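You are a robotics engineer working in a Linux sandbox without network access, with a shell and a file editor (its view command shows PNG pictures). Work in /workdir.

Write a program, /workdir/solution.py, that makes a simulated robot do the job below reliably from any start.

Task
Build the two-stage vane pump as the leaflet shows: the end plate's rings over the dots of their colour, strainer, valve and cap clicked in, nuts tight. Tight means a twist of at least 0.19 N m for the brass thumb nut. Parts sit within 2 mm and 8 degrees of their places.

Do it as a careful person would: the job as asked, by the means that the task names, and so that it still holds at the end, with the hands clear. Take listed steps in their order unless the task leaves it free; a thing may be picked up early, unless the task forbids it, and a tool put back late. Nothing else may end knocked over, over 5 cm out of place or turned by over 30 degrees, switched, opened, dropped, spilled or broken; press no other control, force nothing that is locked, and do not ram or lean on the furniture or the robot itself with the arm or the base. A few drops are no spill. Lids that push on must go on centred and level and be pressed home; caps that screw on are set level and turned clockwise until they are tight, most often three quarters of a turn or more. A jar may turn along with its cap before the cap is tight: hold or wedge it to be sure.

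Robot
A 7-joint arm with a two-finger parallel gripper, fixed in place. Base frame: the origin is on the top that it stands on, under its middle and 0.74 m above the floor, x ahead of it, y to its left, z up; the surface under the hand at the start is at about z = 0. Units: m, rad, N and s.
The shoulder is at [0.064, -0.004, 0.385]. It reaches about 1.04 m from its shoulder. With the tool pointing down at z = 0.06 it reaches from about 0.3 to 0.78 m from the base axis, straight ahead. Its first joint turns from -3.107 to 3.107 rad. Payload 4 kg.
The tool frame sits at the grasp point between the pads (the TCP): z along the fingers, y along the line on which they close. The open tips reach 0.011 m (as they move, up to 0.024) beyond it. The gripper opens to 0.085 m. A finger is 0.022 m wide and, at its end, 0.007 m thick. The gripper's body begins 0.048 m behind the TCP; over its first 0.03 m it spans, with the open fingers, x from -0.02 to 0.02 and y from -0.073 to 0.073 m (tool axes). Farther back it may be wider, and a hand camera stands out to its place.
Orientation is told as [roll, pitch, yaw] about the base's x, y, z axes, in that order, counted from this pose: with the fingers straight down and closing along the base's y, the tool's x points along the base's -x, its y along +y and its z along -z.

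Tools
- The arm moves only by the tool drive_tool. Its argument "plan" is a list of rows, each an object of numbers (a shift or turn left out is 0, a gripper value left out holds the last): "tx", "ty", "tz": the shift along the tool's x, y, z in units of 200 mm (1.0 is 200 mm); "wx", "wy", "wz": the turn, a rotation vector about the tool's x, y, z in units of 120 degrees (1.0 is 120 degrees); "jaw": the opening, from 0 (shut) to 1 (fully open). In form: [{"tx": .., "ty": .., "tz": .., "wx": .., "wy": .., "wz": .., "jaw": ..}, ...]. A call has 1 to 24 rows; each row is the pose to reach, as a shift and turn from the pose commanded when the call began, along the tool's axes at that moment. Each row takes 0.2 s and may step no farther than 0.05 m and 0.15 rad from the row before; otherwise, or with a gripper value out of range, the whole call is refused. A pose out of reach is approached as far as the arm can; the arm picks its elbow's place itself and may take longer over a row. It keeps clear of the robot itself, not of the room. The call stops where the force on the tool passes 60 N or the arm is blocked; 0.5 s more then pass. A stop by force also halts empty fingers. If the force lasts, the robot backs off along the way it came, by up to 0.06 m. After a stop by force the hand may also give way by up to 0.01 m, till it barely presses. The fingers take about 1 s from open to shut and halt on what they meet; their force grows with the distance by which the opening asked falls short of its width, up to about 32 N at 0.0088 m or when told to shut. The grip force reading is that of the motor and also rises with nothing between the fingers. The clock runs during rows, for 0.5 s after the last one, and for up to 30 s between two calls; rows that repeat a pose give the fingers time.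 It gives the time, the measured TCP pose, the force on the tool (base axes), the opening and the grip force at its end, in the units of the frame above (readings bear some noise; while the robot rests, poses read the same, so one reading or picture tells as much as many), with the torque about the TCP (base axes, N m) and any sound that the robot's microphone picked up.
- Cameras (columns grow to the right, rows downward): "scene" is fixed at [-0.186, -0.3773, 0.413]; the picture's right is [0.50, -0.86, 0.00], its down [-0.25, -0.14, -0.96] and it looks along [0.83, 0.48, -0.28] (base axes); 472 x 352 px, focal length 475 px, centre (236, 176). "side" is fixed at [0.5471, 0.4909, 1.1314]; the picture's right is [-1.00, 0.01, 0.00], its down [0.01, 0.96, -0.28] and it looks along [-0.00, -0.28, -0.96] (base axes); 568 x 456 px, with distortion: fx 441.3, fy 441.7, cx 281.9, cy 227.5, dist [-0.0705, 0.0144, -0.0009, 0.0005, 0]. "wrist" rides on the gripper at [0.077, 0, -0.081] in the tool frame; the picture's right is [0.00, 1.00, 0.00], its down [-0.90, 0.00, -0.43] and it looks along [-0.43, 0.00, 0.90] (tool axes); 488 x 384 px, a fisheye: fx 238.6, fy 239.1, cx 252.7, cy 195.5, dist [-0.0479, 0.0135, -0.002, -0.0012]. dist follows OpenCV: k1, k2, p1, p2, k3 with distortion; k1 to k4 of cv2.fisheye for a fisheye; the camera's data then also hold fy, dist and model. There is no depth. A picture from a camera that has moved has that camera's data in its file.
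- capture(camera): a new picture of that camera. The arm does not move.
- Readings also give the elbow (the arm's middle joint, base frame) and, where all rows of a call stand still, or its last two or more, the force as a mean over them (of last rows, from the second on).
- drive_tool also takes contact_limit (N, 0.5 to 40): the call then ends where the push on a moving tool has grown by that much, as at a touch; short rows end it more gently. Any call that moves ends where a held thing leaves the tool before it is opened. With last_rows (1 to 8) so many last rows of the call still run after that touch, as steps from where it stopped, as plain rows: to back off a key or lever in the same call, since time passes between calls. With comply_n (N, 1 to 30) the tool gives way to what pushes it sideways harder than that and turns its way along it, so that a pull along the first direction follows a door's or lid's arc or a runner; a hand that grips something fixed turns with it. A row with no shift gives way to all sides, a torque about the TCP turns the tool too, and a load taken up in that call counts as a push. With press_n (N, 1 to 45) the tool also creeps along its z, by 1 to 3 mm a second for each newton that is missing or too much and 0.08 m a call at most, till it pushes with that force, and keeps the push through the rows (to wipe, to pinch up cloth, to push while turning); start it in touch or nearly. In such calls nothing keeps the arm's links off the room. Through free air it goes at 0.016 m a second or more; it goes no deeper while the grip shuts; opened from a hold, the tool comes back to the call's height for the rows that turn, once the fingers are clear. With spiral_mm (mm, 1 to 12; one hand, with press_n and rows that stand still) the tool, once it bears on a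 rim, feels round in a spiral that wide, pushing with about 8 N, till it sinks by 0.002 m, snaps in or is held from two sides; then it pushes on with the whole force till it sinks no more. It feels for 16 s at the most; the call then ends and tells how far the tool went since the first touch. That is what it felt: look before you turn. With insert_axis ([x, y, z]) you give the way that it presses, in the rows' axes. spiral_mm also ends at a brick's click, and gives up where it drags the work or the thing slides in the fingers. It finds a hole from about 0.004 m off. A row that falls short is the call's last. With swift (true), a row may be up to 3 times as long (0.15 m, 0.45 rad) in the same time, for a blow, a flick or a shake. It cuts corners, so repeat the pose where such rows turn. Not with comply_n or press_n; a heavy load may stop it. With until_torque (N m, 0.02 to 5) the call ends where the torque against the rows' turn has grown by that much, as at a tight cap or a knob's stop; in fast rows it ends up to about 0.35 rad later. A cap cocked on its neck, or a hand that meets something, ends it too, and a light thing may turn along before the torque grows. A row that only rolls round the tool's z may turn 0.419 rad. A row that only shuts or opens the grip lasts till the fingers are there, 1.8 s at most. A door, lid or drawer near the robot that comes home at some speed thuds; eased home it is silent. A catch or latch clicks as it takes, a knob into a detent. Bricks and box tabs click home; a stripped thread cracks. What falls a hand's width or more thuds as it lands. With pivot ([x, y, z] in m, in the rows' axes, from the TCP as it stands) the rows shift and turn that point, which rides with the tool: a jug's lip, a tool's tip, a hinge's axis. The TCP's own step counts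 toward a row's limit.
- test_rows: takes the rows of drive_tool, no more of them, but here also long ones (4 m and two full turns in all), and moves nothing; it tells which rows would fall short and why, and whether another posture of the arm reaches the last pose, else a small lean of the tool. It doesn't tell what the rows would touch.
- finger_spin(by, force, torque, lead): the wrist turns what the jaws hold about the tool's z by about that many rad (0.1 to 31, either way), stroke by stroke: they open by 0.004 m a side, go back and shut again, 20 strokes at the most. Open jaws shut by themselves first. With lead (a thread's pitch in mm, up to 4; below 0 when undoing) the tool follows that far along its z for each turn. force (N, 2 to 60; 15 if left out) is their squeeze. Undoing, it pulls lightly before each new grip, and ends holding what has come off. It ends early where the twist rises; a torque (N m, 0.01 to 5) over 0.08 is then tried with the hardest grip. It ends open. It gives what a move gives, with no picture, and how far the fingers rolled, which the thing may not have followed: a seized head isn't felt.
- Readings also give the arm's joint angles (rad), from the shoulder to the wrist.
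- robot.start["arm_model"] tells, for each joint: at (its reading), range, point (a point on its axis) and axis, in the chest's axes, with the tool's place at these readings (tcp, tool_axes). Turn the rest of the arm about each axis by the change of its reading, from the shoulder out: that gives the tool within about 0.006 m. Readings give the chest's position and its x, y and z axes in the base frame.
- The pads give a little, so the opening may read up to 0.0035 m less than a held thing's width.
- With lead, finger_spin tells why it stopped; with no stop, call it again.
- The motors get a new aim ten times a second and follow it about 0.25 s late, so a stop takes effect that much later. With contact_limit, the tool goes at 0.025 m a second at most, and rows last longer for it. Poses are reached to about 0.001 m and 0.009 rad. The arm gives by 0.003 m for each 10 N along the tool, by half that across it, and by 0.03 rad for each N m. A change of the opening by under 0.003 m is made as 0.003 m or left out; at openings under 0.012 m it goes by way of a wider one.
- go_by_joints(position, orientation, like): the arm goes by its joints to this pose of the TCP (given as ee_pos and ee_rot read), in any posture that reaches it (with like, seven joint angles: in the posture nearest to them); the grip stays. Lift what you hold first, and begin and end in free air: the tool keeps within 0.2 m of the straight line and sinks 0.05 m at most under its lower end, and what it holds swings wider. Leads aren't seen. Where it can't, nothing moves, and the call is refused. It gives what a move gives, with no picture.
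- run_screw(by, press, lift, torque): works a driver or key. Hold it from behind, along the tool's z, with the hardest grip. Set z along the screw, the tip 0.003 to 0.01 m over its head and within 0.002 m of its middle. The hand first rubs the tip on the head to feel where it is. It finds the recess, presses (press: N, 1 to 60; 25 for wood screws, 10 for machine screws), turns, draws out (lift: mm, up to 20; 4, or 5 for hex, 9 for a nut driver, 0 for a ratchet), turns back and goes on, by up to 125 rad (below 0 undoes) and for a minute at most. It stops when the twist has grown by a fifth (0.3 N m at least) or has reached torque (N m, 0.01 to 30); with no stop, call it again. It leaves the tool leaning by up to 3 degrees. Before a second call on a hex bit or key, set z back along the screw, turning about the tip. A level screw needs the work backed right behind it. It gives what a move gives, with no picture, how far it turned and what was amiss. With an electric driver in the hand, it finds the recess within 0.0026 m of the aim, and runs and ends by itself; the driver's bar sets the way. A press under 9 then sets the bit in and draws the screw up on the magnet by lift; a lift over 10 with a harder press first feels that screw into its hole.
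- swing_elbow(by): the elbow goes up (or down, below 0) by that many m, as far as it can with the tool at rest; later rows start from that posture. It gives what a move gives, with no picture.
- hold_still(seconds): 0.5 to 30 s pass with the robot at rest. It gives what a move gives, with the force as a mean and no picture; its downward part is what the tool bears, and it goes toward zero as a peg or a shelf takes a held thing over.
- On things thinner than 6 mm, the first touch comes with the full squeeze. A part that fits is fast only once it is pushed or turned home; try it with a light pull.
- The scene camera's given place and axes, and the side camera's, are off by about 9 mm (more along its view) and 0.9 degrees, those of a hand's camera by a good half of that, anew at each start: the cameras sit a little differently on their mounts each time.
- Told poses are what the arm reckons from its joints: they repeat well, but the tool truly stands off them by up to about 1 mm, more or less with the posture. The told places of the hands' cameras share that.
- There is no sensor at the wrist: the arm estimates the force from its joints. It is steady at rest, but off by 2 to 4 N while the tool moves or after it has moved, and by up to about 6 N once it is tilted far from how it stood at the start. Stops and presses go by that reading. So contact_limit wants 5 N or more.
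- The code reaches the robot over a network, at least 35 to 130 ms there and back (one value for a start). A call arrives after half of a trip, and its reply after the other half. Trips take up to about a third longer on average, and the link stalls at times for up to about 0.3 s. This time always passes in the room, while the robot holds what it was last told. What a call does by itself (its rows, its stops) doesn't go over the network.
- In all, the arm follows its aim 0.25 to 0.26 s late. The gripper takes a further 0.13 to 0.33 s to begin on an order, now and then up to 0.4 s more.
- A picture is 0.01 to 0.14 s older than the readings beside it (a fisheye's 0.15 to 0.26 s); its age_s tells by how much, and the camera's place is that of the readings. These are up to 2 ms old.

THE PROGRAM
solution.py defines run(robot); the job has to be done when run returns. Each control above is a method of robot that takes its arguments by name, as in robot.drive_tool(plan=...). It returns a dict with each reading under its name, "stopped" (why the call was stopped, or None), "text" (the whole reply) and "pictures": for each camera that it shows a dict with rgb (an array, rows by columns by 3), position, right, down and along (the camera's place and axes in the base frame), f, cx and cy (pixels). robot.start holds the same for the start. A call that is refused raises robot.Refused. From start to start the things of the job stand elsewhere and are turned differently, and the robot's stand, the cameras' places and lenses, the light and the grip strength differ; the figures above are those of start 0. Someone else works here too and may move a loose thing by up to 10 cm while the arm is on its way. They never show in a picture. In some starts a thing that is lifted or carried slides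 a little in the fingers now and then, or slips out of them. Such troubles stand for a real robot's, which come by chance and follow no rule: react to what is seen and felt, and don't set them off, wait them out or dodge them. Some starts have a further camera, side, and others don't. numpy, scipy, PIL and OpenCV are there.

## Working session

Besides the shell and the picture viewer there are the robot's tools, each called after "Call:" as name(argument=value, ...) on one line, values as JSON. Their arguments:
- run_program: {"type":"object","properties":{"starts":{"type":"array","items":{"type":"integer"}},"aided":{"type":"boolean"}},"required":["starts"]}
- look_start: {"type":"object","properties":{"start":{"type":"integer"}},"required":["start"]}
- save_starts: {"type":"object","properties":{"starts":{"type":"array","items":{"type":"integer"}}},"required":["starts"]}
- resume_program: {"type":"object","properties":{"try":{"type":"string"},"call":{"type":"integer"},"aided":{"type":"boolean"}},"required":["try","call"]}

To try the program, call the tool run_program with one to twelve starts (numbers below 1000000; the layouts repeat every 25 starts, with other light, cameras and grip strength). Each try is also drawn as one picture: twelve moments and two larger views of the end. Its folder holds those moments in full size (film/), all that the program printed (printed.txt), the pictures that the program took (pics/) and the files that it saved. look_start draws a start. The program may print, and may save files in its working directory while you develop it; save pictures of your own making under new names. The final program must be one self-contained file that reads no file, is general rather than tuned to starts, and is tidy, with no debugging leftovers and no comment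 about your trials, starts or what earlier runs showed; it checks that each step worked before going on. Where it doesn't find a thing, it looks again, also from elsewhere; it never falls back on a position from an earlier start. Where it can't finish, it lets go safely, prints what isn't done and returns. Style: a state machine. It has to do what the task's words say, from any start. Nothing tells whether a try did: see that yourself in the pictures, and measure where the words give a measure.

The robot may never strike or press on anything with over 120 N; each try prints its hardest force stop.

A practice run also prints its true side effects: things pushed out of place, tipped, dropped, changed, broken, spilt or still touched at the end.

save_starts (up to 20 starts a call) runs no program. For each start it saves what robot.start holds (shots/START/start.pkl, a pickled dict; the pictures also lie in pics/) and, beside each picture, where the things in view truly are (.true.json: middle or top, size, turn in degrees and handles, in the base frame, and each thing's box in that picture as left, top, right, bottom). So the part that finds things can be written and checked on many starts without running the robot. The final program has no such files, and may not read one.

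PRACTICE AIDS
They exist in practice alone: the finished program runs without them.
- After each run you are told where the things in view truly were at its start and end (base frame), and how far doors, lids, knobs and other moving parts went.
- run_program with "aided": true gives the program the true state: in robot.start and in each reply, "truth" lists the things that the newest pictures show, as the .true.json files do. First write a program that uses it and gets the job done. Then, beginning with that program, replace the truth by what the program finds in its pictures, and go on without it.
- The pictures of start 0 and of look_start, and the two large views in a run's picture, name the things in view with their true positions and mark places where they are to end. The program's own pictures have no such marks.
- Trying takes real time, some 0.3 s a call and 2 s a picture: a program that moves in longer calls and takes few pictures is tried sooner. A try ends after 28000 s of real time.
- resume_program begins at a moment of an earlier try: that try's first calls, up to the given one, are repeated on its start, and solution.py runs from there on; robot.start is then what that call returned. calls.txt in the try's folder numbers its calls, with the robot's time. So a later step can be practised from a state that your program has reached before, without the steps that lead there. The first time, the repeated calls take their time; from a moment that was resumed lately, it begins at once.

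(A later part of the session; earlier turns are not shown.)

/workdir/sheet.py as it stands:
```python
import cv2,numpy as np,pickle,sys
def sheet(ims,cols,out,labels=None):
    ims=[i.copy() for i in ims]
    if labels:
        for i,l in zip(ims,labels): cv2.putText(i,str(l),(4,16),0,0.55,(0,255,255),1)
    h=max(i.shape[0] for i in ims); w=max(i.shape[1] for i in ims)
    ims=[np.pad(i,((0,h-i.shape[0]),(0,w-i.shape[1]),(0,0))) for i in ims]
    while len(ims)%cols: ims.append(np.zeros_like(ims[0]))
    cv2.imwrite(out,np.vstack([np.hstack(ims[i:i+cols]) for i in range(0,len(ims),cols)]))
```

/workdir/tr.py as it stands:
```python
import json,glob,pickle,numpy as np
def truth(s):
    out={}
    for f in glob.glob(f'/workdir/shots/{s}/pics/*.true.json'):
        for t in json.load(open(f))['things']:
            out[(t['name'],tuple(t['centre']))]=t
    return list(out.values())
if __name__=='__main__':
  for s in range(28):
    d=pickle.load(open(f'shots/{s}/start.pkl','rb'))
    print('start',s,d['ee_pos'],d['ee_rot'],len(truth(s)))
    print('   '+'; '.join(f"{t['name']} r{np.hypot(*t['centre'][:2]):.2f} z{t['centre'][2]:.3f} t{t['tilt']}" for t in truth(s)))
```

```bash
cd /workdir && cat src/d_view.py; cat x_dev.py; cat dev.py
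```

```text
# ---------------------------------------------------------------------------------------------
# Pictures and edge fitting
# ---------------------------------------------------------------------------------------------

LENS_REACH = 1.02          # rad off the axis up to which the fisheye gives a usable picture
HUES = {"teal": (13, 0.2), "blue": (-5, 0.45), "red": (-157, 0.6), "brown": (-171, 0.25),
        "brass": (166, 0.45)}   # each paint's hue (degrees) and its least strength
PAINTS = ["any", "grey", *HUES]


def sample(image, pixels):
    """Bilinear samples of an image at an array of pixel positions (at least two-dimensional)."""
    grid = np.ascontiguousarray(pixels, np.float32)
    return cv2.remap(image, grid, None, cv2.INTER_LINEAR, borderMode=cv2.BORDER_REPLICATE)


class Camera:
    """The wrist camera: its lens, where it is said to sit and where it is found to sit."""

    def __init__(self, picture, tool):
        self.focal = np.array([picture["f"], picture["fy"]])
        self.centre = np.array([picture["cx"], picture["cy"]])
        self.bend = np.concatenate([np.asarray(picture["dist"])[::-1], [1.0]])
        self.size = np.array(picture["rgb"].shape[1::-1])
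        self.told_mount = inverse(tool) @ self.told_pose(picture)
        self.mount = self.told_mount

    @staticmethod
    def told_pose(picture):
        pose = shift(*picture["position"])
        axes = np.column_stack([picture["right"], picture["down"], picture["along"]])
        pose[:3, :3] = Rotation.from_matrix(axes).as_matrix()
        return pose

    def project(self, points):
        """The pixels of points given in the camera's frame."""
        radius = np.maximum(np.hypot(points[..., 0], points[..., 1]), 1e-9)
        angle = np.minimum(np.arctan2(radius, points[..., 2]), 1.6)
        scale = angle * np.polyval(self.bend, angle ** 2) / radius
        return self.centre + self.focal * points[..., :2] * scale[..., None]

    def rays(self, pixels):
        offset = (pixels - self.centre) / self.focal
        bent = np.maximum(np.linalg.norm(offset, axis=-1, keepdims=True), 1e-9)
        angle = bent
        for _ in range(6):
            angle = bent / np.polyval(self.bend, angle ** 2)
        return np.concatenate([offset * np.sin(angle) / bent, np.cos(angle)], axis=-1)

    def shows(self, pixels):
        in_frame = np.all((pixels > 4) & (pixels < self.size - 5), axis=-1)
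        offset = np.linalg.norm((pixels - self.centre) / self.focal, axis=-1)
        return in_frame & (offset < LENS_REACH)

    def hand_mask(self, gap, widen):
        """The pixels that the hand covers, widened by so many pixels."""
        mask = np.zeros(self.size[::-1], np.uint8)
        for body in hand_bodies(gap):
            for block in body.shape.solids[:5 if body.shape is HAND_BODY else None]:
                outline, _ = block.outline(8 * MM)
                outline = np.vstack([outline] + [[centre] for centre, _ in block.corners()])
                heights = np.linspace(max(block.low, -0.11), block.high, 4)
                points = np.vstack([raised(outline, z) for z in heights])
                points = carry(inverse(self.mount) @ body.pose, points)
                points = points[points[:, 2] > 10 * MM]
                if len(points) > 2 and block.at[0] < 50 * MM:
                    hull = cv2.convexHull(np.round(self.project(points) * 16).astype(np.int32))
                    cv2.fillConvexPoly(mask, hull, 1, shift=4)
        return cv2.dilate(mask, np.ones((2 * widen + 1,) * 2, np.uint8)) > 0


class View:
    """One wrist picture with the tool's pose and the opening at that moment."""

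    def __init__(self, camera, picture, gap):
        self.camera, self.gap = camera, gap
        self.tool = camera.told_pose(picture) @ inverse(camera.told_mount)
        self.image = cv2.GaussianBlur(picture["rgb"].astype(np.float32) / 255, (0, 0), 0.5)
        grain = self.image - cv2.GaussianBlur(self.image, (0, 0), 1.0)
        self.noise = max(float(np.median(np.abs(grain[60:220, 120:370]))), 0.0012)

    @property
    def pose(self):
        return self.tool @ self.camera.mount

    @property
    def eye(self):
        return place_of(self.pose)

    @cached_property
    def usable(self):
        pixels = plan_grid((-0.5, -0.5), self.camera.size - 0.5, 1.0)
        return self.camera.shows(pixels) & ~self.camera.hand_mask(self.gap, 3)

    @cached_property
    def tones(self):
        """Brightness, greenness and blueness (log ratios), each less that of the bench nearby."""
        red, green, blue = np.moveaxis(np.log(self.image + 0.04), 2, 0)
        tones = np.dstack([(red + green + blue) / 3, green - (red + blue) / 2, blue - red])
        smooth = cv2.GaussianBlur(tones, (0, 0), 1.5)
        greenest = self.usable & (smooth[..., 1] > np.percentile(smooth[self.usable, 1], 75))
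        usual = np.median(smooth[greenest], axis=0)
        bench = self.usable & np.all(np.abs(smooth - usual)[..., 1:] < (0.055, 0.08), axis=2)
        bench = cv2.erode(bench.astype(np.float32), np.ones((3, 3)))[..., None]
        sums = np.dstack([tones * bench, bench])
        sums = cv2.GaussianBlur(sums, (0, 0), 6) + 0.05 * cv2.GaussianBlur(sums, (0, 0), 20)
        return (tones - (sums[..., :3] + 1e-4 * usual) / (sums[..., 3:] + 1e-4)).astype(np.float32)

    @cached_property
    def paints(self):
        """For each pixel, how much it looks like anything but the bench, and like each paint."""
        light, green, blue = np.moveaxis(cv2.GaussianBlur(self.tones, (0, 0), 0.6), 2, 0)
        strange = np.sqrt((green / 0.06) ** 2 + (blue / 0.15) ** 2
                          + (np.maximum(np.abs(light) - 0.15, 0) / 0.35) ** 2)
        strange = np.clip(1.5 * strange - 0.5, 0, 1)
        hue, strength = np.arctan2(green + 0.05, blue) / DEG, np.hypot(green + 0.05, blue)
        paints = {"any": strange, "grey": strange * np.clip(2 - np.abs(blue) / 0.12, 0, 1)}
        for name, (middle, least) in HUES.items():
            paints[name] = (np.clip(1.8 - np.abs(wrap(hue - middle, 360)) / 8, 0, 1)
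                            * np.clip(2 * strength / least - 1, 0, 1))
        return np.dstack([paints[name] for name in PAINTS]).astype(np.float32)

    def project(self, points):
        return self.camera.project(carry(inverse(self.pose), points))

    def at_height(self, pixels, height):
        """Where the rays through pixels meet a level plane."""
        rays = self.camera.rays(np.asarray(pixels, float)) @ self.pose[:3, :3].T
        return self.eye + rays * (height - self.eye[2]) / np.minimum(rays[..., 2:], -1e-3)

    def sees(self, points, others=()):
        """Which points are in the picture and hidden neither by the hand nor by other bodies."""
        seen = self.camera.shows(self.project(points))
        hand = [Body("hand", self.tool @ b.pose, b.shape) for b in hand_bodies(self.gap)[1:]]
        hand.append(Body("hand", self.tool, PALM))
        for bodies, margin in ((hand, 0.8 * MM), (others, 0.3 * MM)):
            for body in bodies:
                seen[seen] = ~body.hides(points[seen], self.eye, margin)
        return seen

    def edge_points(self, body, others=()):
        """The points and tangents (in the body's frame) of the edges that this view shows."""
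        eye = carry(inverse(body.pose), self.eye)
        points, tangents = body.shape.edges(eye)
        seen = ~body.shape.hides(points, eye)
        seen[seen] = self.sees(carry(body.pose, points[seen]), others)
        return points[seen], tangents[seen]

    def edge_steps(self, pixels, normals, reach):
        """For each pixel, how far along its normal the likeliest edge lies, and its strength."""
        offsets = np.arange(-reach - 1.5, reach + 1.6, 0.5)
        across = pixels[:, None] + offsets[:, None] * normals[:, None]
        along = (normals[:, ::-1] * [-1, 1])[:, None]
        profile = sum(sample(self.image, across + k * along) for k in (-1, 0, 1)) / 3
        slope = np.linalg.norm(profile[:, 2:] - profile[:, :-2], axis=2)
        before, here, after = slope[:, :-2], slope[:, 1:-1], slope[:, 2:]
        offsets = offsets[2:-2]
        merit = np.sqrt(here) * (here >= before) * (here > after) / (1 + (offsets / reach) ** 2)
        best = (np.arange(len(pixels)), merit.argmax(axis=1))
        bend = np.minimum(before[best] - 2 * here[best] + after[best], -1e-6)
        step = offsets[best[1]] + np.clip(0.25 * (before[best] - after[best]) / bend, -0.25, 0.25)
        strength = np.clip(here[best] / (8 * self.noise) - 0.4, 0, 1) * (merit[best] > 0)
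        return step, strength


PALM = Shape(*HAND_BODY.solids[:3], step=50)


@dataclass
class Fit:
    """The outcome of an edge fit; support is the share of the shown edges that were found."""
    values: np.ndarray
    support: float
    count: int
    spread: np.ndarray


def pixels_and_normals(camera, pose, points, tangents):
    pixels = camera.project(carry(pose, points))
    along = camera.project(carry(pose, points + 0.2 * MM * tangents)) - pixels
    length = np.maximum(np.linalg.norm(along, axis=1, keepdims=True), 1e-9)
    return pixels, along[:, ::-1] * [-1, 1] / length


def fit_edges(sightings, doubt, reaches, values):
    """Finds the values that lay model edges on picture edges.

    A sighting is (view, points, tangents, placing); placing(values) is the pose of the points in
    the camera's frame.  The values are expected to lie within their doubt of zero.
    Each round looks for edges as many pixels to each side as its reach.
    """
    sightings = [s for s in sightings if len(s[1]) > 3]
    doubt = np.asarray(doubt, float)
    if not sightings:
        return Fit(values, 0.0, 0, doubt)
    for reach in reaches:
        slopes, steps, strengths = [], [], []
        for view, points, tangents, placing in sightings:
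            pixels, normals = pixels_and_normals(view.camera, placing(values), points, tangents)
            step, strength = view.edge_steps(pixels, normals, reach)
            moved = np.stack([carry(placing(values + 1e-3 * change), points)
                              for change in np.diag(doubt)])
            slopes.append(np.sum((view.camera.project(moved) - pixels) * normals, axis=2).T * 1e3)
            steps.append(step)
            strengths.append(strength)
        slope, step, strength = np.vstack(slopes), np.hstack(steps), np.hstack(strengths)
        change = np.zeros(len(doubt))
        for width in np.array([0.8, 0.5, 0.35, 0.3]) * reach:
            weight = strength / (1 + ((step - slope @ change) / width) ** 2) ** 2
            normal = slope.T @ (slope * weight[:, None]) + np.eye(len(doubt))
            change = np.linalg.solve(normal, slope.T @ (weight * step) - values / doubt)
        values = values + change * doubt
    found = strength * np.exp(-0.5 * ((step - slope @ change) / 0.6) ** 2)
    return Fit(values, found.mean(), len(found), np.sqrt(np.diag(np.linalg.inv(normal))) * doubt)


WIDE, NARROW = (6, 5, 4, 3, 2), (2.5, 2, 1.5, 1.5)


def refine(body, views, others=(), doubt=(5, 5, 0, 0, 0, 8), rounds=(WIDE, NARROW), axes=None):
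    """Moves a body onto its edges in the views and returns the fit.

    The doubt is that of its shift (mm) and its turn about its middle (degrees), along the base's
    axes or those of the given pose; a zero holds that freedom.
    """
    doubt = np.array(doubt) * np.repeat([MM, DEG], 3)
    free = np.eye(6)[:, doubt > 0]
    frame = np.eye(4) if axes is None else axes.copy()
    frame[:3, 3] = body.middle
    first = body.pose
    gone = np.zeros(free.shape[1])

    def moved(values):
        return frame @ nudge(free @ values) @ inverse(frame) @ first

    for reaches in rounds:
        sightings = [(view, *view.edge_points(body, others),
                      lambda values, back=inverse(view.pose): back @ moved(values))
                     for view in views]
        fit = fit_edges(sightings, doubt[doubt > 0], reaches, gone)
        gone = fit.values
        body.pose = moved(gone)
    return fit


def calibrate(base, views, rounds=((8, 6, 5), WIDE, NARROW)):
    """Finds the camera's true mount, and the base's place, from views all round the base."""
    camera = views[0].camera
    doubt = np.array([6 * MM] * 3 + [DEG] * 3 + [10 * MM, 10 * MM, MM, 0.1 * DEG, 0.1 * DEG, 3 * DEG])
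    first = level_pose(*place_of(base.pose)[:2], 0, yaw_of(base.pose))
    camera.mount, base.pose, values = camera.told_mount, first, np.zeros(12)

    def placing(view):
        return lambda x: (inverse(view.tool @ camera.told_mount @ nudge(x[:6]))
                          @ first @ nudge(x[6:]))

    for reaches in rounds:
        sightings = [(view, *view.edge_points(base), placing(view)) for view in views]
        fit = fit_edges(sightings, doubt, reaches, values)
        values = fit.values
        camera.mount, base.pose = camera.told_mount @ nudge(values[:6]), first @ nudge(values[6:])
    return fit
import pickle,os,time,traceback,json
np.set_printoptions(precision=2,suppress=True,linewidth=200)
MAXCALLS=1500; LEGS=open('legs.txt','w'); LOG=open('log.txt','w'); T0=time.time()
class Counted:
    def __init__(s,robot,n=0): s.r=robot; s.n=n; s.start=robot.start; s.Refused=robot.Refused; s.truth={}; s.all={}; s.last=robot.start; s.cpu=time.process_time(); s.limit=n+MAXCALLS
    def __getattr__(s,k):
        f=getattr(s.r,k)
        def call(**a):
            o=f(**a); s.n+=1
            if k=='go_by_joints': print('   route-leg %.1fs'%(o['clock']-s.last['clock']-(time.process_time()-s.cpu)),np.array(o['joint angles'])-s.last['joint angles'],'miss %.2f'%np.abs(np.array(o['joint angles'])-a['like']).max(),file=LEGS,flush=True)
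            if 'joint angles' in o: s.last=o; s.cpu=time.process_time()
            if s.n>s.limit: raise SystemError("call limit")
            if k=='capture' and o.get('truth'): s.truth=o['truth']; s.all.update({(t['name'],tuple(t['centre'])):t for t in s.truth})
            return o
        return call
def _say(self,*a): print(f"   [{self.robot.n} {self.arm.reply['clock']:.0f}s]",*a,file=LOG,flush=True)
def _entering(self,state):
    print(f"{state.__name__} [{self.robot.n} {self.arm.reply['clock']:.0f}s real {time.time()-T0:.0f} cpu {time.process_time():.0f}]",self.steps[0].kind if self.steps else '',file=LOG,flush=True)
    os.makedirs('st',exist_ok=True); r=self.robot; self.robot=self.arm.robot=None
    pickle.dump((state.__name__,{k:v for k,v in self.__dict__.items() if k not in('cal_views','views','exp')}|{'views':[]}),open(f'st/{r.n}.pkl','wb')); self.robot=self.arm.robot=r
def _extra(self):
    skip=('clock','ee_','ft_','finger_','joint','elbow','chest','mean force')
    return ' | '.join(l for l in self.arm.reply['text'].split('\n') if not l.startswith(skip))
NAMES={'steel spacer':'spacer','inlet strainer':'strainer','exhaust valve':'valve','shaft cap':'cap','brass thumb nut':'nut'}
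def true_of(self,p):
    T=[t for t in self.robot.truth or [] if NAMES.get(t['name'],t['name'])==p.kind]
    if not T: return ''
    t=min(T,key=lambda t:np.linalg.norm(p.middle-t['centre'])); return 'true%s tilt %s'%(((t['centre']-p.middle)/MM).round(1),t['tilt'])
def _keep(self,view,name,fit,expected,merit=None):
    p=self.part; F=view.tool if name=='hand' else self.base.pose; e=Body(p.kind,expected)
    self.say(name,p.kind,'sup %.2f n %d'%(fit.support,fit.count),'' if merit is None else 'merit %.2f'%merit,((p.middle-e.middle)@F[:3,:3]/MM).round(1),(turn_of(p.pose@inverse(expected))@F[:3,:3]/DEG).round(1),true_of(self,p))
    os.makedirs('k',exist_ok=True)
    pickle.dump(dict(view=small(view),part=(p.kind,p.pose),expected=expected,base=self.base.pose,truth=self.robot.truth,others=[(b.kind,b.pose) for b in self.others(p)]),open(f'k/{self.robot.n:04d}_{name}_{p.kind.replace(" ","_")}.pkl','wb'))
def _offset(self):
    e=(self.arm.tool@self.hold); t=self.transfer.target; return ((place_of(e)-place_of(t))@self.base.pose[:3,:3]/MM).round(1)
def _surveyed(self,views):
    want=[s.kind for s in self.steps]+list(FIXTURES)
    for b in self.things: want.remove(b.kind)
    self.say('surveyed',len(views),'missing',want,[f'{b.kind} {b.merit:.2f} {attitude(b)}' for b in self.things if b.merit<0.4 and b.kind!='plate rest' or attitude(b)!=STANDING and b.kind not in('valve','strainer')])
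    pickle.dump(dict(views=[small(v) for v in views],base=self.base.pose,leaflet=self.leaflet.pose,built=[(b.kind,b.pose) for b in self.built],things=[(b.kind,b.pose) for b in self.things],clutter=self.clutter[0],truth=list(self.robot.all.values())),open(f'sur{self.surveys}.pkl','wb')); self.robot.all={}
def _negative(self,view):
    if not self.steps: return
    b=Body(self.steps[0].kind,self.seat_of(self.steps[0])); o=self.others(); fit=refine(b,[view],o,doubt=(0.5,0.5,2,0,0,2))
    self.say('empty',b.kind,'sup %.2f n %d merit %.2f'%(fit.support,fit.count,fit.support*likeness(b,[view],o)))
Assembler.negative=_negative; Assembler.offset=_offset; Assembler.surveyed=_surveyed
def small(view): return dict(image=view.raw,tool=view.tool,gap=view.gap,cam=dict(view.camera.__dict__))
Assembler.say=_say; Assembler.entering=_entering; Assembler.extra=_extra; Assembler.keep=_keep
Shape.__reduce__=lambda s: (shape_named,(next(k for k,v in SHAPES.items() if v is s),))
def shape_named(k): return SHAPES[k]
def run(robot):
    register()
    res=json.load(open('/workdir/resume.json')) if os.path.exists('/workdir/resume.json') else None
    try:
        if res and robot.start['clock']>0:
            name,d=pickle.load(open(f"/workdir/runs/{res[0]}/st/{res[1]}.pkl",'rb'))
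            a=Assembler.__new__(Assembler); a.__dict__.update(d); a.robot=a.arm.robot=Counted(robot,res[1])
            if len(res)>2: exec(res[2])
            a.run(getattr(a,res[3] if len(res)>3 else name))
        else:
            a=Assembler(Counted(robot)); a.run()
    except Exception:
        traceback.print_exc(file=LOG); LOG.flush(); print('EXC',traceback.format_exc().strip().split('\n')[-1])

_vinit=View.__init__
def _vi(self,camera,picture,gap): _vinit(self,camera,picture,gap); self.raw=picture['rgb']
View.__init__=_vi
import glob,pickle,sys,time,importlib
for f in sorted(glob.glob('/workdir/src/[a-w]_*.py')): exec(compile(open(f).read(),f,'exec'))
from sheet import sheet
from tr import truth
def start_camera(d):
    am=d['arm_model']; tool=shift(*d['ee_pos']); tool[:3,:3]=Rotation.from_matrix(np.array(am['tool_axes']).T).as_matrix()
    return Camera(d['pictures']['wrist'],tool)
def draw(view,bodies,scale=3,crop=None,others=True,gamma=0.8):
    im=cv2.resize((255*view.image[...,::-1]**gamma).astype(np.uint8),None,fx=scale,fy=scale,interpolation=cv2.INTER_CUBIC)
    allp=[]
    for b in bodies:
        P,_=view.edge_points(b,[o for o in bodies if o is not b] if others else ())
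        if len(P)==0: continue
        uv=(view.project(carry(b.pose,P))+0.5)*scale-0.5; allp.append(uv)
        for u,v in uv: cv2.circle(im,(int(round(u)),int(round(v))),1 if scale>2.5 else 0,(255,0,255),-1)
    if crop is not None:
        c=(view.project(bodies[0].middle)*scale).astype(int); h=int(crop*scale)
        im=np.pad(im,((h,h),(h,h),(0,0))); c=np.clip(c,0,np.array(im.shape[1::-1])-2*h); im=im[c[1]:c[1]+2*h,c[0]:c[0]+2*h]
    return im
def ortho(view,pose,w,h,res=0.2,z=0):
    X,Y=np.meshgrid(np.arange(-w/2,w/2,res),-np.arange(-h/2,h/2,res))
    P=carry(pose,np.stack([X,Y,X*0+z],-1)*MM); uv=view.project(P).astype('f4')
    return (255*np.clip(cv2.remap(view.image,uv,None,cv2.INTER_CUBIC),0,1)[...,::-1]**0.7).astype(np.uint8)
import json
BASES=json.load(open('/workdir/bases.json'))
def load(s,run='007'):
    d=pickle.load(open(f'/workdir/runs/{run}_start{s}/data.pkl','rb')); cam=start_camera(d['start'])
    vs={}
    for x in d['views']:
        v=View(cam,x['pic'],x['gap']); v.name=x['name']; v.joints=x['joints']; vs[x['name']]=v
    tr={}
    for x in d['views']:
        for t in x.get('truth') or []: tr[(t['name'],tuple(t['centre']))]=t
    return cam,vs,list(tr.values())
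def dimfit(obs,make,dims,sig,reaches=(3,2,2,1.5,1.5),pose_sig=(3,3,3,1,1,1),others=()):
    """obs: list of [view, pose]; each gets its own pose correction. dims: dict"""
    keys=[k for k in dims if sig.get(k,0)>0]; dims=dict(dims); d0=dict(dims)
    ps=np.array(pose_sig)*np.repeat([MM,DEG],3); acc=np.zeros((len(obs),6))
    for reach in reaches:
        S=make(**dims); Sd=[make(**{**dims,k:dims[k]+1e-3}) for k in keys]
        J=[];r=[];w=[]
        for i,(v,T) in enumerate(obs):
            eye=carry(inverse(T),v.eye); P,t=S.edges(eye); seen=~S.hides(P,eye); seen[seen]=v.sees(carry(T,P[seen]),others)
            C=inverse(v.pose)@T; px,n=pixels_and_normals(v.camera,C,P[seen],t[seen]); st,g=v.edge_steps(px,n,reach)
            Ji=np.zeros((len(px),len(keys)+6*len(obs)))
            for j,s in enumerate(Sd):
                Q=s.edges(eye)[0]
                if len(Q)==len(P): Ji[:,j]=((v.camera.project(carry(C,Q[seen]))-px)*n).sum(1)*1e3*sig[keys[j]]
            for j in range(6): Ji[:,len(keys)+6*i+j]=((v.camera.project(carry(C@nudge(np.eye(6)[j]*ps[j]*1e-3),P[seen]))-px)*n).sum(1)*1e3
            J.append(Ji);r.append(st);w.append(g)
        J=np.vstack(J);r=np.hstack(r);w=np.hstack(w); x=np.zeros(J.shape[1]); cur=np.r_[[(dims[k]-d0[k])/sig[k] for k in keys],acc.ravel()]
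        for c in np.array([.8,.5,.35,.3])*reach:
            W=w/(1+((r-J@x)/c)**2)**2; H=J.T@(J*W[:,None])+np.eye(len(x)); x=np.linalg.solve(H,J.T@(W*r)-cur)
        for j,k in enumerate(keys): dims[k]+=x[j]*sig[k]
        for i,o in enumerate(obs):
            dx=x[len(keys)+6*i:][:6]; acc[i]+=dx; o[1]=o[1]@nudge(dx*ps)
    sup=(w*np.exp(-.5*((r-J@x)/.6)**2)).mean()
    return dims,sup
MOUNT0=nudge(np.r_[np.array([-3.76,-0.61,-9.2])*MM,np.array([-0.46,0.53,-0.29])*DEG])
def close0(name,cam=None):
    if cam is None:
        cam=start_camera(pickle.load(open('/workdir/shots/0/start.pkl','rb'))); cam.mount=cam.told_mount@MOUNT0
    d=pickle.load(open(f'/workdir/runs/005_start0/{name}.pkl','rb')); v=View(cam,d['pic'],0.085); v.name=name; v.truth=d['truth']; return v
def gridded(im,w,h,res,every=10):
    im=im.copy()
    for k in range(-20,21):
        x=int(round((w/2+k*every)/res)); y=int(round((h/2+k*every)/res))
        if 0<=x<im.shape[1]: im[:6 if k else 14,x]=(0,255,255); im[-6 if k else -14:,x]=(0,255,255)
        if 0<=y<im.shape[0]: im[y,:6 if k else 14]=(0,255,255); im[y,-6 if k else -14:]=(0,255,255)
    return im
def shape_named(k): return SHAPES[k]
class _U(pickle.Unpickler):
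    def find_class(s,m,n): return globals()[n] if m=='<run_path>' else super().find_class(m,n)
def state(f):
    name,d=_U(open(f,'rb')).load(); a=Assembler.__new__(Assembler); a.__dict__.update(d); a.say=print; a.state=name; return a
np.set_printoptions(precision=2,suppress=True,linewidth=200)
exec(open('/workdir/x_aid.py').read().split('def _find_base')[0])
def data(s):
    """calibrated camera, views, base, leaflet, truth bodies from the newest collecting run of a start"""
    f=sorted(glob.glob(f'/workdir/runs/0[1-9][0-9]_start{s}/data.pkl'))[-1]; d=pickle.load(open(f,'rb'))
    cam=Camera.__new__(Camera); cam.__dict__.update(d['cam'])
    def mk(w):
        T=w['tool']@cam.told_mount; v=View(cam,dict(rgb=w['image'],position=T[:3,3],right=T[:3,0],down=T[:3,1],along=T[:3,2]),w['gap']); return v
    if not d.get('recal'):
        B=Body('base',d['base']); calibrate(B,[mk(w) for w in d['cal']+d['sur']]); d['base']=B.pose; d['cam']=cam.__dict__; d['recal']=True
        L=Body('leaflet',d['leaflet']); refine(L,[mk(w) for w in d['sur']],[B],doubt=(5,5,0,0,0,2)); d['leaflet']=L.pose; pickle.dump(d,open(f,'wb'))
    th=[]
    for t in d['truth']:
        b=from_truth(t,d['base'][2,3])
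        if b: b.t=t; th.append(b)
    return [mk(w) for w in d['cal']],[mk(w) for w in d['sur']],Body('base',d['base']),Body('leaflet',d['leaflet']),th
def pics(run):
    """the wrist views that a run took"""
    s=int(run.split('start')[1]); out=[]; cam=None
    for f in sorted(glob.glob(f'/workdir/runs/{run}/pics/*_wrist.png')):
        j=json.load(open(f[:-4]+'.json')); j['rgb']=cv2.imread(f)[...,::-1]
        if cam is None: cam=start_camera(pickle.load(open(f'/workdir/shots/{s}/start.pkl','rb')))
        out.append(View(cam,j,0.0853))
    return out

SETS=[0,1,2,3,4,5,6,8,9,10,11,12,13,14,16,18,20,23]

def unsmall(w,cam=None):
    if cam is None: cam=Camera.__new__(Camera); cam.__dict__.update(w['cam'])
    T=w['tool']@cam.told_mount; return View(cam,dict(rgb=w['image'],position=T[:3,3],right=T[:3,0],down=T[:3,1],along=T[:3,2]),w['gap'])
def kept(f):
    d=pickle.load(open(f,'rb')); return unsmall(d['view']),Body(*d['part']),[Body(*o) for o in d['others']],d['expected']
```

```bash
cd /workdir && cat src/e_find.py; cat an.py lg.sh kv.py ed.py t15.py t34.py
```

```text
# ---------------------------------------------------------------------------------------------
# Finding things
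# ---------------------------------------------------------------------------------------------

def edge_field(image, floor):
    """Edge directions as (cos, sin) of twice their angle, scaled to one where they are strong."""
    image = image.reshape(*image.shape[:2], -1)
    along, across = (cv2.Sobel(image, -1, *order, scale=1 / 8).reshape(image.shape)
                     for order in ((1, 0), (0, 1)))
    edges = np.dstack([np.sum(along ** 2 - across ** 2, 2), np.sum(2 * along * across, 2)])
    return edges / (np.linalg.norm(edges, axis=2, keepdims=True) + floor ** 2)


class Mosaic:
    """Several views laid over each other on level planes, in a frame that stands on the bench."""

    def __init__(self, views, frame, half, cell, screens=()):
        self.views, self.frame, self.cell, self.screens = views, frame, cell, screens
        self.low = -np.array(half)
        self.grid = plan_grid(self.low, half, cell).astype(np.float32)
        self.layers = {}

    def cell_of(self, points):
        return (points[..., :2] - self.low) / self.cell - 0.5

    def window(self, place, reach):
        centre = carry(inverse(self.frame), place)
        low, high = (np.maximum(self.cell_of(centre + side), 0).astype(int) for side in (-reach, reach))
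        return slice(low[1], high[1]), slice(low[0], high[0])

    def screened(self, eye, height):
        """The cells of a plane that the screens hide from an eye."""
        mask = np.zeros(self.grid.shape[:2], np.uint8)
        for body in self.screens:
            for block in body.shape.solids:
                points = carry(inverse(self.frame) @ body.pose, block.hull)
                points = points[(points[:, 2] > height + 2 * MM) & (points[:, 2] < eye[2] - 20 * MM)]
                if len(points):
                    points = eye + (points - eye) * (height - eye[2]) / (points[:, 2:] - eye[2])
                    cv2.fillConvexPoly(mask, cv2.convexHull(self.cell_of(points).astype(np.int32)), 1)
        return cv2.dilate(mask, np.ones((3, 3))) > 0

    def sightings(self, height):
        """For each view: its window in the grid, the pixels of those cells and their weights."""
        for view in self.views:
            eye = carry(inverse(self.frame), view.eye)
            window = self.window(view.eye, 1.3 * eye[2])
            cells = self.grid[window]
            if min(cells.shape[:2]) < 3:
                continue
            points = np.dstack([cells, np.full_like(cells[..., 0], height)])
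            pixels = view.camera.project(carry((inverse(view.pose) @ self.frame).astype("f4"), points))
            weight = (eye[2] / np.linalg.norm(points - eye.astype("f4"), axis=2)) ** 5
            weight *= sample(view.usable.astype(np.float32), pixels) > 0.99
            yield view, window, pixels, weight * ~self.screened(eye, height)[window]

    def layer(self, height):
        """The edge field and the paints on the plane at about a height; zero where none sees it."""
        level = round(height / (2 * self.cell))
        if level not in self.layers:
            sums = np.zeros((*self.grid.shape[:2], 3 + len(PAINTS)), np.float32)
            for view, window, pixels, weight in self.sightings(2 * self.cell * level):
                edges = edge_field(sample(view.tones, pixels), 0.03)
                values = np.dstack([edges, sample(view.paints, pixels), np.ones_like(weight)])
                sums[window] += weight[..., None] * values
            self.layers[level] = sums[..., :-1] / (sums[..., -1:] + 0.02)
        return self.layers[level]

    def matches(self, kind, pose, count):
        """The likeliest bodies of a kind that lie as at a pose, but shifted and turned.

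        Each comes with a score for the outline and paint of a level cut near its top.
        """
        body = Body(kind, pose)
        height = cut_height(body)
        layer = self.layer(height)
        paint = layer[..., 2 + paint_index(kind)]
        paint = (2 * paint + layer[..., 2]) / 3 if kind in PAINT_OF else paint
        planes = [np.ascontiguousarray(plane) for plane in (layer[..., 0], layer[..., 1], paint)]
        best, turns = np.zeros(layer.shape[:2], np.float32), np.zeros(layer.shape[:2])
        for angle in search_angles(body, 2 * self.cell):
            kernels = cut_kernels(Body(kind, turn(z=angle) @ pose), height - 0.5 * MM, self.cell)
            score = sum(cv2.filter2D(plane, -1, kernel, borderType=cv2.BORDER_CONSTANT)
                        for plane, kernel in zip(planes, kernels))
            turns[score > best] = angle
            best = np.maximum(best, score)
        peaks = np.argwhere((best == ndimage.maximum_filter(best, 7)) & (best > 0.15))
        peaks = sorted(map(tuple, peaks), key=lambda cell: -best[cell])[:count]
        spots = [level_pose(*self.grid[cell], 0, turns[cell]) for cell in peaks]
        return [(best[cell], Body(kind, self.frame @ spot @ pose)) for cell, spot in zip(peaks, spots)]

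    def clutter(self, known):
        """Points that look like something from every side, but belong to no known body."""
        found, below = [], True
        for height in np.arange(4, 110, 8) * MM:
            bench, seen = np.zeros((2, *self.grid.shape[:2]), np.float32)
            for view, window, pixels, weight in self.sightings(height):
                bench[window] += (weight > 0) * (sample(view.paints[..., 0].copy(), pixels) < 0.5)
                seen[window] += weight > 0
            below = below & (seen > 1) & (bench == 0)
            solid = ndimage.binary_opening(below)
            shell = solid & ~ndimage.binary_erosion(solid, iterations=2)
            found.append(raised(self.grid[::2, ::2][shell[::2, ::2]], height))
        points = carry(self.frame, np.vstack(found))
        footprints = cKDTree(np.vstack([body.skin[:, :2] for body in known]))
        return points[footprints.query(points[:, :2])[0] > 12 * MM]


def paint_index(kind):
    return PAINTS.index(PAINT_OF.get(kind, "grey"))


def cut_height(body):
    """The height at which a body's outline looks most alike from all sides."""
    if body.kind in ROUND and attitude(body) == LYING:
        return body.middle[2]
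    points = body.skin
    reach = np.linalg.norm((points - body.middle)[:, :2], axis=1)
    return 38 * MM if body.kind == "base" else points[reach > 0.98 * reach.max(), 2].max()


def search_angles(body, step):
    """The turns at which a body's outline differs by about a step."""
    if body.kind in ROUND and attitude(body) != LYING and not repeat_angle(body.kind):
        return [0.0]
    period = 2 * np.pi if body.kind in ONE_WAY_UP and attitude(body) == LYING else np.pi
    return period * spread(period * body.shape.span, step, least=8)


def cut_kernels(body, height, cell):
    """Weights for the edge field and the paint round a body whose middle is over the origin."""
    reach = (np.ceil(body.shape.span / cell) + 4.5) * cell
    cells = plan_grid((-reach, -reach), (reach, reach), cell)
    outside = body.distance(np.dstack([cells, np.full_like(cells[..., 0], height)]))
    inside = (outside < 0).astype(np.float32)
    ring = cv2.dilate(inside, np.ones((7, 7))) - cv2.dilate(inside, np.ones((3, 3)))
    slope = edge_field(cv2.GaussianBlur(inside, (0, 0), 0.7), 0.25)
    slope /= 2 * np.linalg.norm(slope, axis=2).sum()
    return slope[..., 0], slope[..., 1], (inside / inside.sum() - ring / ring.sum()) / 2


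def rest_poses(kind, height):
    """The poses in which a thing can rest at a height, with its middle over the origin."""
    poses = [np.eye(4)]
    if kind in ONE_WAY_UP & ROUND:
        poses.append(turn(x=np.pi))
    if kind in ROUND or kind in VANES:
        poses.append(turn(y=np.pi / 2))
    if kind in VANES or "stator" in kind:
        poses.append(turn(x=np.pi / 2))
    return [resting(kind, pose, height * UP) for pose in poses]


def best_views(body, views, others, count):
    """The views that show most of a body, and largest."""
    points = body.skin[body.skin[:, 2] > body.middle[2] - 1 * MM]
    points = points[::1 + len(points) // 30]
    views = sorted(views, key=lambda view: np.linalg.norm(view.eye - body.middle))[:2 * count]
    merits = [view.sees(points, others).mean() / np.linalg.norm(view.eye - body.middle) ** 2
              for view in views]
    return [views[k] for k in np.argsort(merits)[::-1][:count] if merits[k] > 0.2 * max(merits)]


def paint_share(body, points, paint, views, others=()):
    """How much of what the views show of some points on a body has a paint."""
    shares = [np.zeros(1)]
    for view in views:
        hidden = body.shape.hides(points, carry(inverse(body.pose), view.eye))
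        shown = carry(body.pose, points[~hidden])
        shown = shown[view.sees(shown, others)]
        if len(shown):
            shares.append(sample(view.paints, view.project(shown)[None])[0, :, PAINTS.index(paint)])
    return np.concatenate(shares).mean()


def red_side(body, points, views, others=()):
    """The side (1 or -1, along x) on which marks at mirrored points are red; 0 if it is unclear."""
    near, far = (paint_share(body, points * [side, 1, 1], "red", views, others) for side in (1, -1))
    return int(np.sign(near - far)) if abs(near - far) > 0.1 else 0


def likeness(body, views, others):
    """How well a body's silhouette covers the patch of its paint in the views, from 0 to 1."""
    hits = total = 1e-3
    for view in views:
        distance = np.linalg.norm(view.eye - body.middle)
        reach = 1.15 * view.camera.focal * (body.shape.span + 8 * MM) / distance
        pixels = view.project(body.middle) + plan_grid(-reach, reach, reach[0] / 18).reshape(-1, 2)
        behind = view.at_height(pixels, -1 * MM)
        ways = (behind - view.eye) / np.linalg.norm(behind - view.eye, axis=1, keepdims=True)
        inside, rim, near = (body.hides(behind, view.eye, margin * MM) for margin in (-0.5, 1.5, 7))
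        near[near] = view.sees(view.eye + distance * ways[near])
        total += 0.5 * np.sum(near & inside)
        near[near] = view.sees(view.eye + distance * ways[near], others)
        backed = near.copy()
        backed[near] = ~view.sees(behind[near], others)
        paints = sample(view.paints, pixels[None])[0]
        strange, own = paints[:, 0], paints[:, paint_index(body.kind)]
        if body.kind in PAINT_OF:
            hit, spill = np.where(backed, own, (own + strange) / 2), np.where(backed, own, strange)
        else:
            hit, spill = np.where(backed, 0.6 * own, own), np.where(backed, 0, strange)
        hits += hit[near & inside].sum()
        total += 0.5 * np.sum(near & inside) + spill[near & ~rim].sum()
    return hits / (total + 10)


def neighbours(body, bodies, reach):
    return [other for other in bodies if other is not body
            and np.linalg.norm(other.middle - body.middle) < other.shape.span + body.shape.span + reach]


def overlap(first, second):
    """How deep two bodies reach into each other."""
    return -min(first.distance(second.skin).min(), second.distance(first.skin).min())


def locate_base(views, screens):
    """The body that is most like the pump's base in some views, and its fit."""
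    centre = np.mean([view.eye for view in views], axis=0)
    mosaic = Mosaic(views, shift(*centre[:2]), (0.6, 0.6), 3 * MM, screens)
    found = [(0.0, None)]
    for _, match in mosaic.matches("base", np.eye(4), 3):
        for angle in (0, np.pi):
            base = Body("base", match.pose @ turn(z=angle))
            fit = refine(base, views, screens, doubt=(8, 8, 4, 1, 1, 5), rounds=(WIDE, WIDE, NARROW))
            face = base.shape.skin[np.abs(base.shape.skin[:, 2] - 30 * MM) < 9 * MM]
            found.append((fit.support * paint_share(base, face, "teal", views, screens), base))
    return max(found, key=lambda f: f[0])


def locate_leaflet(views, base, screens):
    """The leaning leaflet that stands beside the base, and the support of its fit."""
    along = np.linspace(-0.2, 0.2, 9)
    paper = [(x, 0, z) for x in along for z in (0.012, 0.04, 0.1)]
    sides = [(x, 0, z) for x in (-0.22, 0.22) for z in (0.02, 0.04, 0.06)]
    lean = turn(x=-LEAFLET_LEAN)
    points = np.vstack([carry(lean, np.array(paper + sides)), [(x, -0.008, 0) for x in along]])
    weights = np.repeat([1 / len(paper), -0.5 / len(sides), -0.5 / len(along)], [len(paper), len(sides), len(along)])
    spots = raised(plan_grid((-0.2, 0.08), (0.2, 0.4), 8 * MM).reshape(-1, 2), 0.0)
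    found = []
    for side, angle in itertools.product((0, np.pi), np.arange(-15, 16, 2.5) * DEG):
        frame = base.pose @ turn(z=side + angle)
        values = np.zeros((2, len(spots), len(points)))
        for view in views:
            pixels = view.project(carry(frame, spots[:, None] + points))
            shown = view.camera.shows(pixels) * sample(view.usable.astype(np.float32), pixels)
            values += shown * sample(view.paints, pixels)[..., 0], shown
        score = (values[0] + 0.05) / (values[1] + 0.1) @ weights
        found.append((score.max(), frame @ shift(*spots[score.argmax()]) @ lean))
    leaflet = Body("leaflet", max(found, key=lambda f: f[0])[1])
    fit = refine(leaflet, views, screens, doubt=(10, 10, 0, 0, 0, 3), rounds=(WIDE, WIDE, NARROW))
    return fit.support, leaflet


SLABS = ("tall stator", "short stator", "middle plate", "end plate")
FIXTURES = ("valve holder", "vane holder", "plate rest")
SMALL_PARTS = (*sorted(ROUND), *sorted(VANES))
SHELVES = {"base": 7.2 * MM, "vane holder": 8 * MM, "valve holder": 8 * MM, "plate rest": 12 * MM}


def is_double(first, second):
    """Whether two bodies are the same thing, found twice."""
    return first.kind.split()[-1] == second.kind.split()[-1] and any(
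        np.mean(one.distance(other.skin) < 1 * MM) > 0.45
        for one, other in ((first, second), (second, first)))


class Finder:
    """Finds the loose things in a set of views, the large ones first.

    A part that has gone astray is also looked for on top of the other things.
    """

    def __init__(self, views, base, fixed, astray=None):
        self.views, self.fixed, self.astray = views, fixed, astray
        self.floor = base.pose[2, 3]
        self.coarse, self.fine = (Mosaic(views, base.pose, (0.62, 0.36), cell, fixed)
                                  for cell in (3 * MM, 1.5 * MM))
        self.found, self.close_ups = [], {}

    def find(self, kinds, hints=()):
        """The best bodies for a list of kinds that don't overlap; hints are tried as well."""
        kinds = list(kinds)
        for tier in (SLABS, FIXTURES, SMALL_PARTS):
            guesses = [Body(hint.kind, hint.pose) for hint in hints if hint.kind in tier]
            for kind in tier:
                guesses += self.guesses(kind) if kind in kinds else []
            merits = [self.judge(body) for body in guesses]
            for merit, body in sorted(zip(merits, guesses), key=lambda pair: -pair[0]):
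                least = 0.12 if body.kind == "plate rest" else 0.24
                if body.kind in kinds and merit > least and not self.collides(body):
                    if merit < 0.45 and body.kind in SMALL_PARTS:
                        merit, body = max([(merit, body), *self.variants(body)], key=lambda pair: pair[0])
                    body.merit = merit  # dev
                    kinds.remove(body.kind)
                    self.found.append(body)
        return self.found

    def places(self, kind):
        """Where a kind of thing may rest: a mosaic, a height and how many guesses that is worth."""
        if kind not in SMALL_PARTS:
            yield self.coarse, 0.0, 10
            if kind.endswith("plate") or kind == self.astray:
                yield self.coarse, SHELVES["plate rest"], 10
            return
        yield self.fine, 0.0, 10
        for body in self.fixed + self.found:
            heights = {SHELVES[body.kind]} if body.kind in SHELVES else set()
            if kind == self.astray and body.kind in ("base", *SLABS, *FIXTURES):
                heights.add(38 * MM if body.kind == "base" else body.skin[:, 2].max() - self.floor)
            if heights and body not in self.close_ups:
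                frame = shift(*body.middle[:2], self.floor)
                half = (body.shape.radius + 20 * MM,) * 2
                self.close_ups[body] = Mosaic(self.views, frame, half, 1.5 * MM, self.fixed)
            yield from ((self.close_ups[body], height, 4) for height in heights)

    def guesses(self, kind):
        """Rough poses for a kind of thing."""
        guesses = []
        for mosaic, height, count in self.places(kind):
            matches = [match for pose in rest_poses(kind, height)
                       for match in mosaic.matches(kind, pose, 25)]
            bodies = (body for _, body in sorted(matches, key=lambda match: -match[0])
                      if not self.collides(body, 4 * MM) and self.is_borne(body, 5 * MM))
            guesses += itertools.islice(bodies, count)
        if kind == "plate rest":
            guesses += [Body(kind, plate.pose @ shift(0, side * 45 * MM, self.floor - plate.bottom))
                        for plate in self.found if plate.bottom > 6 * MM for side in (-1, 1)]
        return guesses

    def variants(self, body):
        """A body in its other ways to rest at the same spot, each with its merit."""
        for pose in rest_poses(body.kind, body.bottom):
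            for angle in search_angles(Body(body.kind, pose), 8 * MM):
                other = Body(body.kind, level_pose(*body.middle[:2], 0, angle) @ pose)
                merit = self.judge(other)
                if not self.collides(other):
                    yield merit, other

    def around(self, body, reach=0.0):
        return neighbours(body, self.fixed + self.found, reach)

    def collides(self, body, depth=3 * MM):
        return any(overlap(body, other) > depth or is_double(body, other)
                   for other in self.around(body))

    def touches(self, body, within):
        return any(overlap(body, other) > -within for other in self.around(body))

    def is_borne(self, body, within):
        return body.bottom < self.floor + 2 * MM or body.kind in SLABS or self.touches(body, within)

    def judge(self, body):
        """Fits a body to the views and tells how well its edges and its paint agree with them."""
        others = self.around(body, 80 * MM)
        views = best_views(body, self.views, others, 4)
        loose = body.bottom > self.floor + 2 * MM
        rounds = ((4, 3, 2.5), NARROW)
        fit = refine(body, views, others, (3, 3, 2 * loose, 0, 0, 8), rounds)
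        if body.kind == "end plate":
            side = red_side(body, RING_POINTS, views, others)
            body.pose = body.pose @ turn(z=np.pi * (side < 0)) if side else flipped(body.kind, body.pose)
            fit = refine(body, views, others, (1, 1, loose, 0, 0, 2), (NARROW,))
        if body.kind == self.astray or (body.kind in SMALL_PARTS and self.touches(body, 1 * MM)):
            tilted = Body(body.kind, body.pose)
            better = refine(tilted, views, others, (2, 2, 2, 8, 8, 8), (WIDE, *rounds))
            if is_askew(tilted) and better.support > fit.support + 0.06:
                body.pose, fit = tilted.pose, better
        return fit.support * likeness(body, views, others) * self.is_borne(body, 2.5 * MM)
import sys,glob,re
import numpy as np
def nums(s): return [float(x) for x in re.findall(r'-?\d+\.?\d*',s)]
for d in sorted(glob.glob(f'/workdir/runs/{sys.argv[1]}*'),key=lambda d:int(d.split('start')[1])):
    try: L=open(d+'/log.txt').read().split('\n')
    except OSError: continue
    out=[]; kind=''; last=''
    for l in L:
        m=re.match(r'(\w+) \[(\d+) (\d+)s real (\d+) cpu (\d+)\] ?(.*)',l)
        if m:
            kind=m[6]; last=m
            if m[1] in('put_away','make_room','drag','move_on'): out.append(f'{m[1]}@{m[2]}')
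            continue
        m=re.match(r'\s+\[(\d+) \d+s\] (.*)',l)
        if not m:
            if l.strip(): out.append(l.strip()[:110])
            continue
        n,t=m[1],re.sub(' +',' ',m[2]); B=[nums(b) for b in re.findall(r'\[([^\]]*)\]',t)]
        if t.startswith('TROUBLE'): out.append(f'\n   !!{n} '+t[8:].replace('stopped in row','row')[:130]+';')
        elif t.startswith('spiral'): out.append(f'spiral@{n} {kind} {B[0][2]:.0f}')
        elif t.startswith('press') and 'snap' not in t: out.append(f'nosnap@{n} {kind} {B[0]}')
        elif t.startswith('touch'): out.append(f'touch@{n} {kind} {nums(t)[0]:.1f}')
        elif t.startswith('set down') and abs(nums(t)[0])>2: out.append(f'setdown@{n} {kind} {nums(t)[0]:.1f}')
        elif t.startswith('drawn'): out.append(t[:100])
        elif t.startswith('surveyed') and ('missing []' not in t or 'inverted' in t or 'lying' in t): out.append(t[:140])
        elif t.startswith(('hover','hand','seat','empty')):
            sup=float(re.search(r'sup (\S+)',t)[1]); me=re.search(r'merit (\S+)',t); me=float(me[1]) if me else None
            if t.startswith('empty'):
                if me>0.08: out.append(f'{t}')
                continue
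            big=np.abs(B[0]).max()>2.5 or np.abs(B[1]).max()>(8 if t.startswith('hover') else 4)
            tr=len(B)>2 and 3.5<np.linalg.norm(B[2])<40
            if big or tr or sup<0.35 or (me is not None and me<(0.28 if t.startswith('hover') else 0.15)): out.append(f'<{n} '+t.replace('. ',' ').replace('.]',']')+'>')
    print(d.split('_')[-1],f'{last[1]} calls {last[2]} {last[3]}s real {last[4]} left: {last[6] or "-"} |',' '.join(out)[:int(sys.argv[2]) if len(sys.argv)>2 else 1500])
#!/bin/bash
# usage: lg.sh run [from-line] [count] [width]
sed -e 's/stopped in row [0-9]*: the force on the tool changed by as much as was asked; the commanded pose now lies on the row.s line, as far along as the tool got/TOUCH/g' -e 's/; the commanded pose is now the measured one//' -e 's/  */ /g' /workdir/runs/$1*/log.txt | grep -v -e '] route' -e '^\(approach\|grasp\|bring\|insert\|check\|set_down\) ' | tail -n +${2:-1} | head -${3:-70} | cut -c1-${4:-230}
# usage: kv.py run pattern [crop] [scale] -> v/kv.png : kept views with the fitted model
from dev import *
import re
if __name__=='__main__':
    crop=int(sys.argv[3]) if len(sys.argv)>3 else 50; sc=float(sys.argv[4]) if len(sys.argv)>4 else 3
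    ims=[]
    for f in sorted(glob.glob(f'runs/{sys.argv[1]}/k/*.pkl')):
        if not re.search(sys.argv[2],f): continue
        v,p,o,e=kept(f)
        c=(v.project(p.middle)*sc).astype(int); h=int(crop*sc)
        im=cv2.resize((255*v.image[...,::-1]**0.6).astype(np.uint8),None,fx=sc,fy=sc,interpolation=cv2.INTER_CUBIC)
        P,_=v.edge_points(p,o if 'hand' not in f else ())
        if len(P):
            for u,w in (v.project(carry(p.pose,P))+0.5)*sc-0.5: cv2.circle(im,(int(round(u)),int(round(w))),0,(255,0,255),-1)
        im=np.pad(im,((h,h),(h,h),(0,0))); c=np.clip(c,0,np.array(im.shape[1::-1])-2*h); im=im[c[1]:c[1]+2*h,c[0]:c[0]+2*h].copy()
        cv2.putText(im,f.split('/')[-1][:-4],(3,12),0,0.4,(0,255,255)); ims.append(im)
    n=min(len(ims),max(1,1300//ims[0].shape[1]))
    while len(ims)%n: ims.append(ims[0]*0)
    cv2.imwrite('v/kv.png',np.vstack([np.hstack(ims[i:i+n]) for i in range(0,len(ims),n)]))
def sub(p,*pairs):
    p='/workdir/'+p; s=open(p).read()
    for a,b in zip(pairs[::2],pairs[1::2]):
        assert s.count(a)==1,(p,a,s.count(a)); s=s.replace(a,b)
    open(p,'w').write(s)
def between(p,a,b,new):
    """replace from the start of a up to (not including) b"""
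    p='/workdir/'+p; s=open(p).read(); assert s.count(a)==1,(a,s.count(a)); i=s.index(a); j=s.index(b,i) if b else len(s)
    open(p,'w').write(s[:i]+new+s[j:])
from dev import *
def test(s,verbose):
    d=pickle.load(open(f'v/scene{s}.pkl' if s.isdigit() else s,'rb'))
    a=Assembler.__new__(Assembler); a.stand=Body('robot stand',np.eye(4)); a.base=Body('base',d['base']); a.built=[]; a.steps=leaflet_steps(); a.part=a.transfer=None; a.plans=0
    a.leaflet=Body('leaflet',d['leaflet']); a.things=[Body(*t) for t in d['things']]; a.clutter=[d['clutter']]; a.floor=d['base'][2,3]
    a.say=print; out=[]; n=0; T0=time.process_time()
    while a.steps:
        t0=time.process_time(); st=a.steps[0]; n+=1; a.plans=0
        try:
            if n>6: raise Trouble('LOOP '+st.kind)
            nxt=a.choose()
        except Trouble as e: out.append(f'!!{e} {time.process_time()-t0:.0f}s'); a.steps.pop(0); n=0; continue
        if nxt==a.make_room:
            out.append('ROOM')
            try: nxt=a.make_room()
            except Trouble as e: out.append(f'!!{e} {time.process_time()-t0:.0f}s'); a.steps.pop(0); n=0; continue
        if nxt==a.approach: a.part.pose=a.transfer.source
        p=a.part; dt=time.process_time()-t0; dt=f' ({dt:.0f}s)' if dt>3 else ''
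        if nxt==a.drag: out.append(f'{p.kind} r{outreach(p.middle):.2f} drag {np.linalg.norm(a.pull.way):.2f} lean {np.arcsin(a.pull.hook[2,0])/DEG:.0f}{dt}'); p.pose=shift(*a.pull.way)@p.pose; continue
        tr=a.transfer; T=p.pose@inverse(tr.hold); U=tr.target@inverse(tr.hold); l1,l2=np.arcsin(T[2,0])/DEG,np.arcsin(U[2,0])/DEG
        if verbose: print(p.kind,tr.goal.on_pump,'r %.2f'%outreach(p.middle),'hold',place_of(tr.hold)/MM,'lean %.0f %.0f'%(l1,l2),'yaw %.0f'%(wrap(yaw_of(U)-a.far_yaw())/DEG),joints_for(T),dt)
        if not tr.goal.on_pump or abs(l1)>1 or dt: out.append(f"{p.kind} {'' if tr.goal.on_pump else attitude(Body(p.kind,tr.target))[0].upper()}{l1:.0f}/{l2:.0f}{dt}")
        p.pose=tr.target
        if tr.goal.on_pump: a.transfer=None; p.pose=shift(z=-st.fall*MM)@p.pose; a.things.remove(p); a.built.append(p); a.steps.pop(0); n=0
    print(s,'%.0fs'%(time.process_time()-T0),'; '.join(out),flush=True)
for s in sys.argv[1:]: test(s,len(sys.argv)==2)
from dev import *
def setup(s,upto):
    d=pickle.load(open(f'v/scene{s}.pkl' if str(s).isdigit() else s,'rb'))
    a=Assembler.__new__(Assembler); a.stand=Body('robot stand',np.eye(4)); a.base=Body('base',d['base']); a.built=[]; a.steps=leaflet_steps(); a.part=a.transfer=None; a.plans=0
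    a.leaflet=Body('leaflet',d['leaflet']); a.things=[Body(*t) for t in d['things']]; a.clutter=[d['clutter']]; a.floor=d['base'][2,3]; a.say=print
    for i in range(upto):
        st=a.steps.pop(0); a.built.append(Body(st.kind,a.seat_of(st)))
        a.things.remove(min((b for b in a.things if b.kind==st.kind),key=lambda b:apart(b.pose,a.base.pose)))
    return a
def plot(a):
    im=np.zeros((400,680,3),'u1'); F=inverse(a.base.pose)
    def dots(P,c):
        for x,y,z in carry(F,P): cv2.circle(im,(int(340+x*540),int(220-y*540)),0,c(z),-1)
    dots(a.clutter[0],lambda z:(0,0,int(80+1500*z)))
    for b in [a.stand]+a.others(): dots(b.skin,lambda z:(0,255,255) if b.kind==a.steps[0].kind else (170,170,170))
    return im
if __name__=='__main__':
  ims=[]
  for s,k in ((1,6),(8,7),(16,14)):
    a=setup(s,k); ims.append(plot(a))
    for p in [b for b in a.things if b.kind==a.steps[0].kind]:
        near=sorted((round(1e3*b.distance(p.skin).min()),b.kind) for b in a.others(p))[:3]
        print(s,p.kind,'r %.2f'%outreach(p.middle),carry(inverse(a.base.pose),p.middle)/MM,attitude(p),is_askew(p),'bottom %.1f'%(p.bottom/MM),'yaw-bearing %.0f'%(wrap(yaw_of(p.pose)-bearing(p.middle),np.pi)/DEG),near,'clutter %.0f'%(1e3*p.distance(a.clutter[0]).min()))
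  sheet(ims,2,'v/a.png')
```

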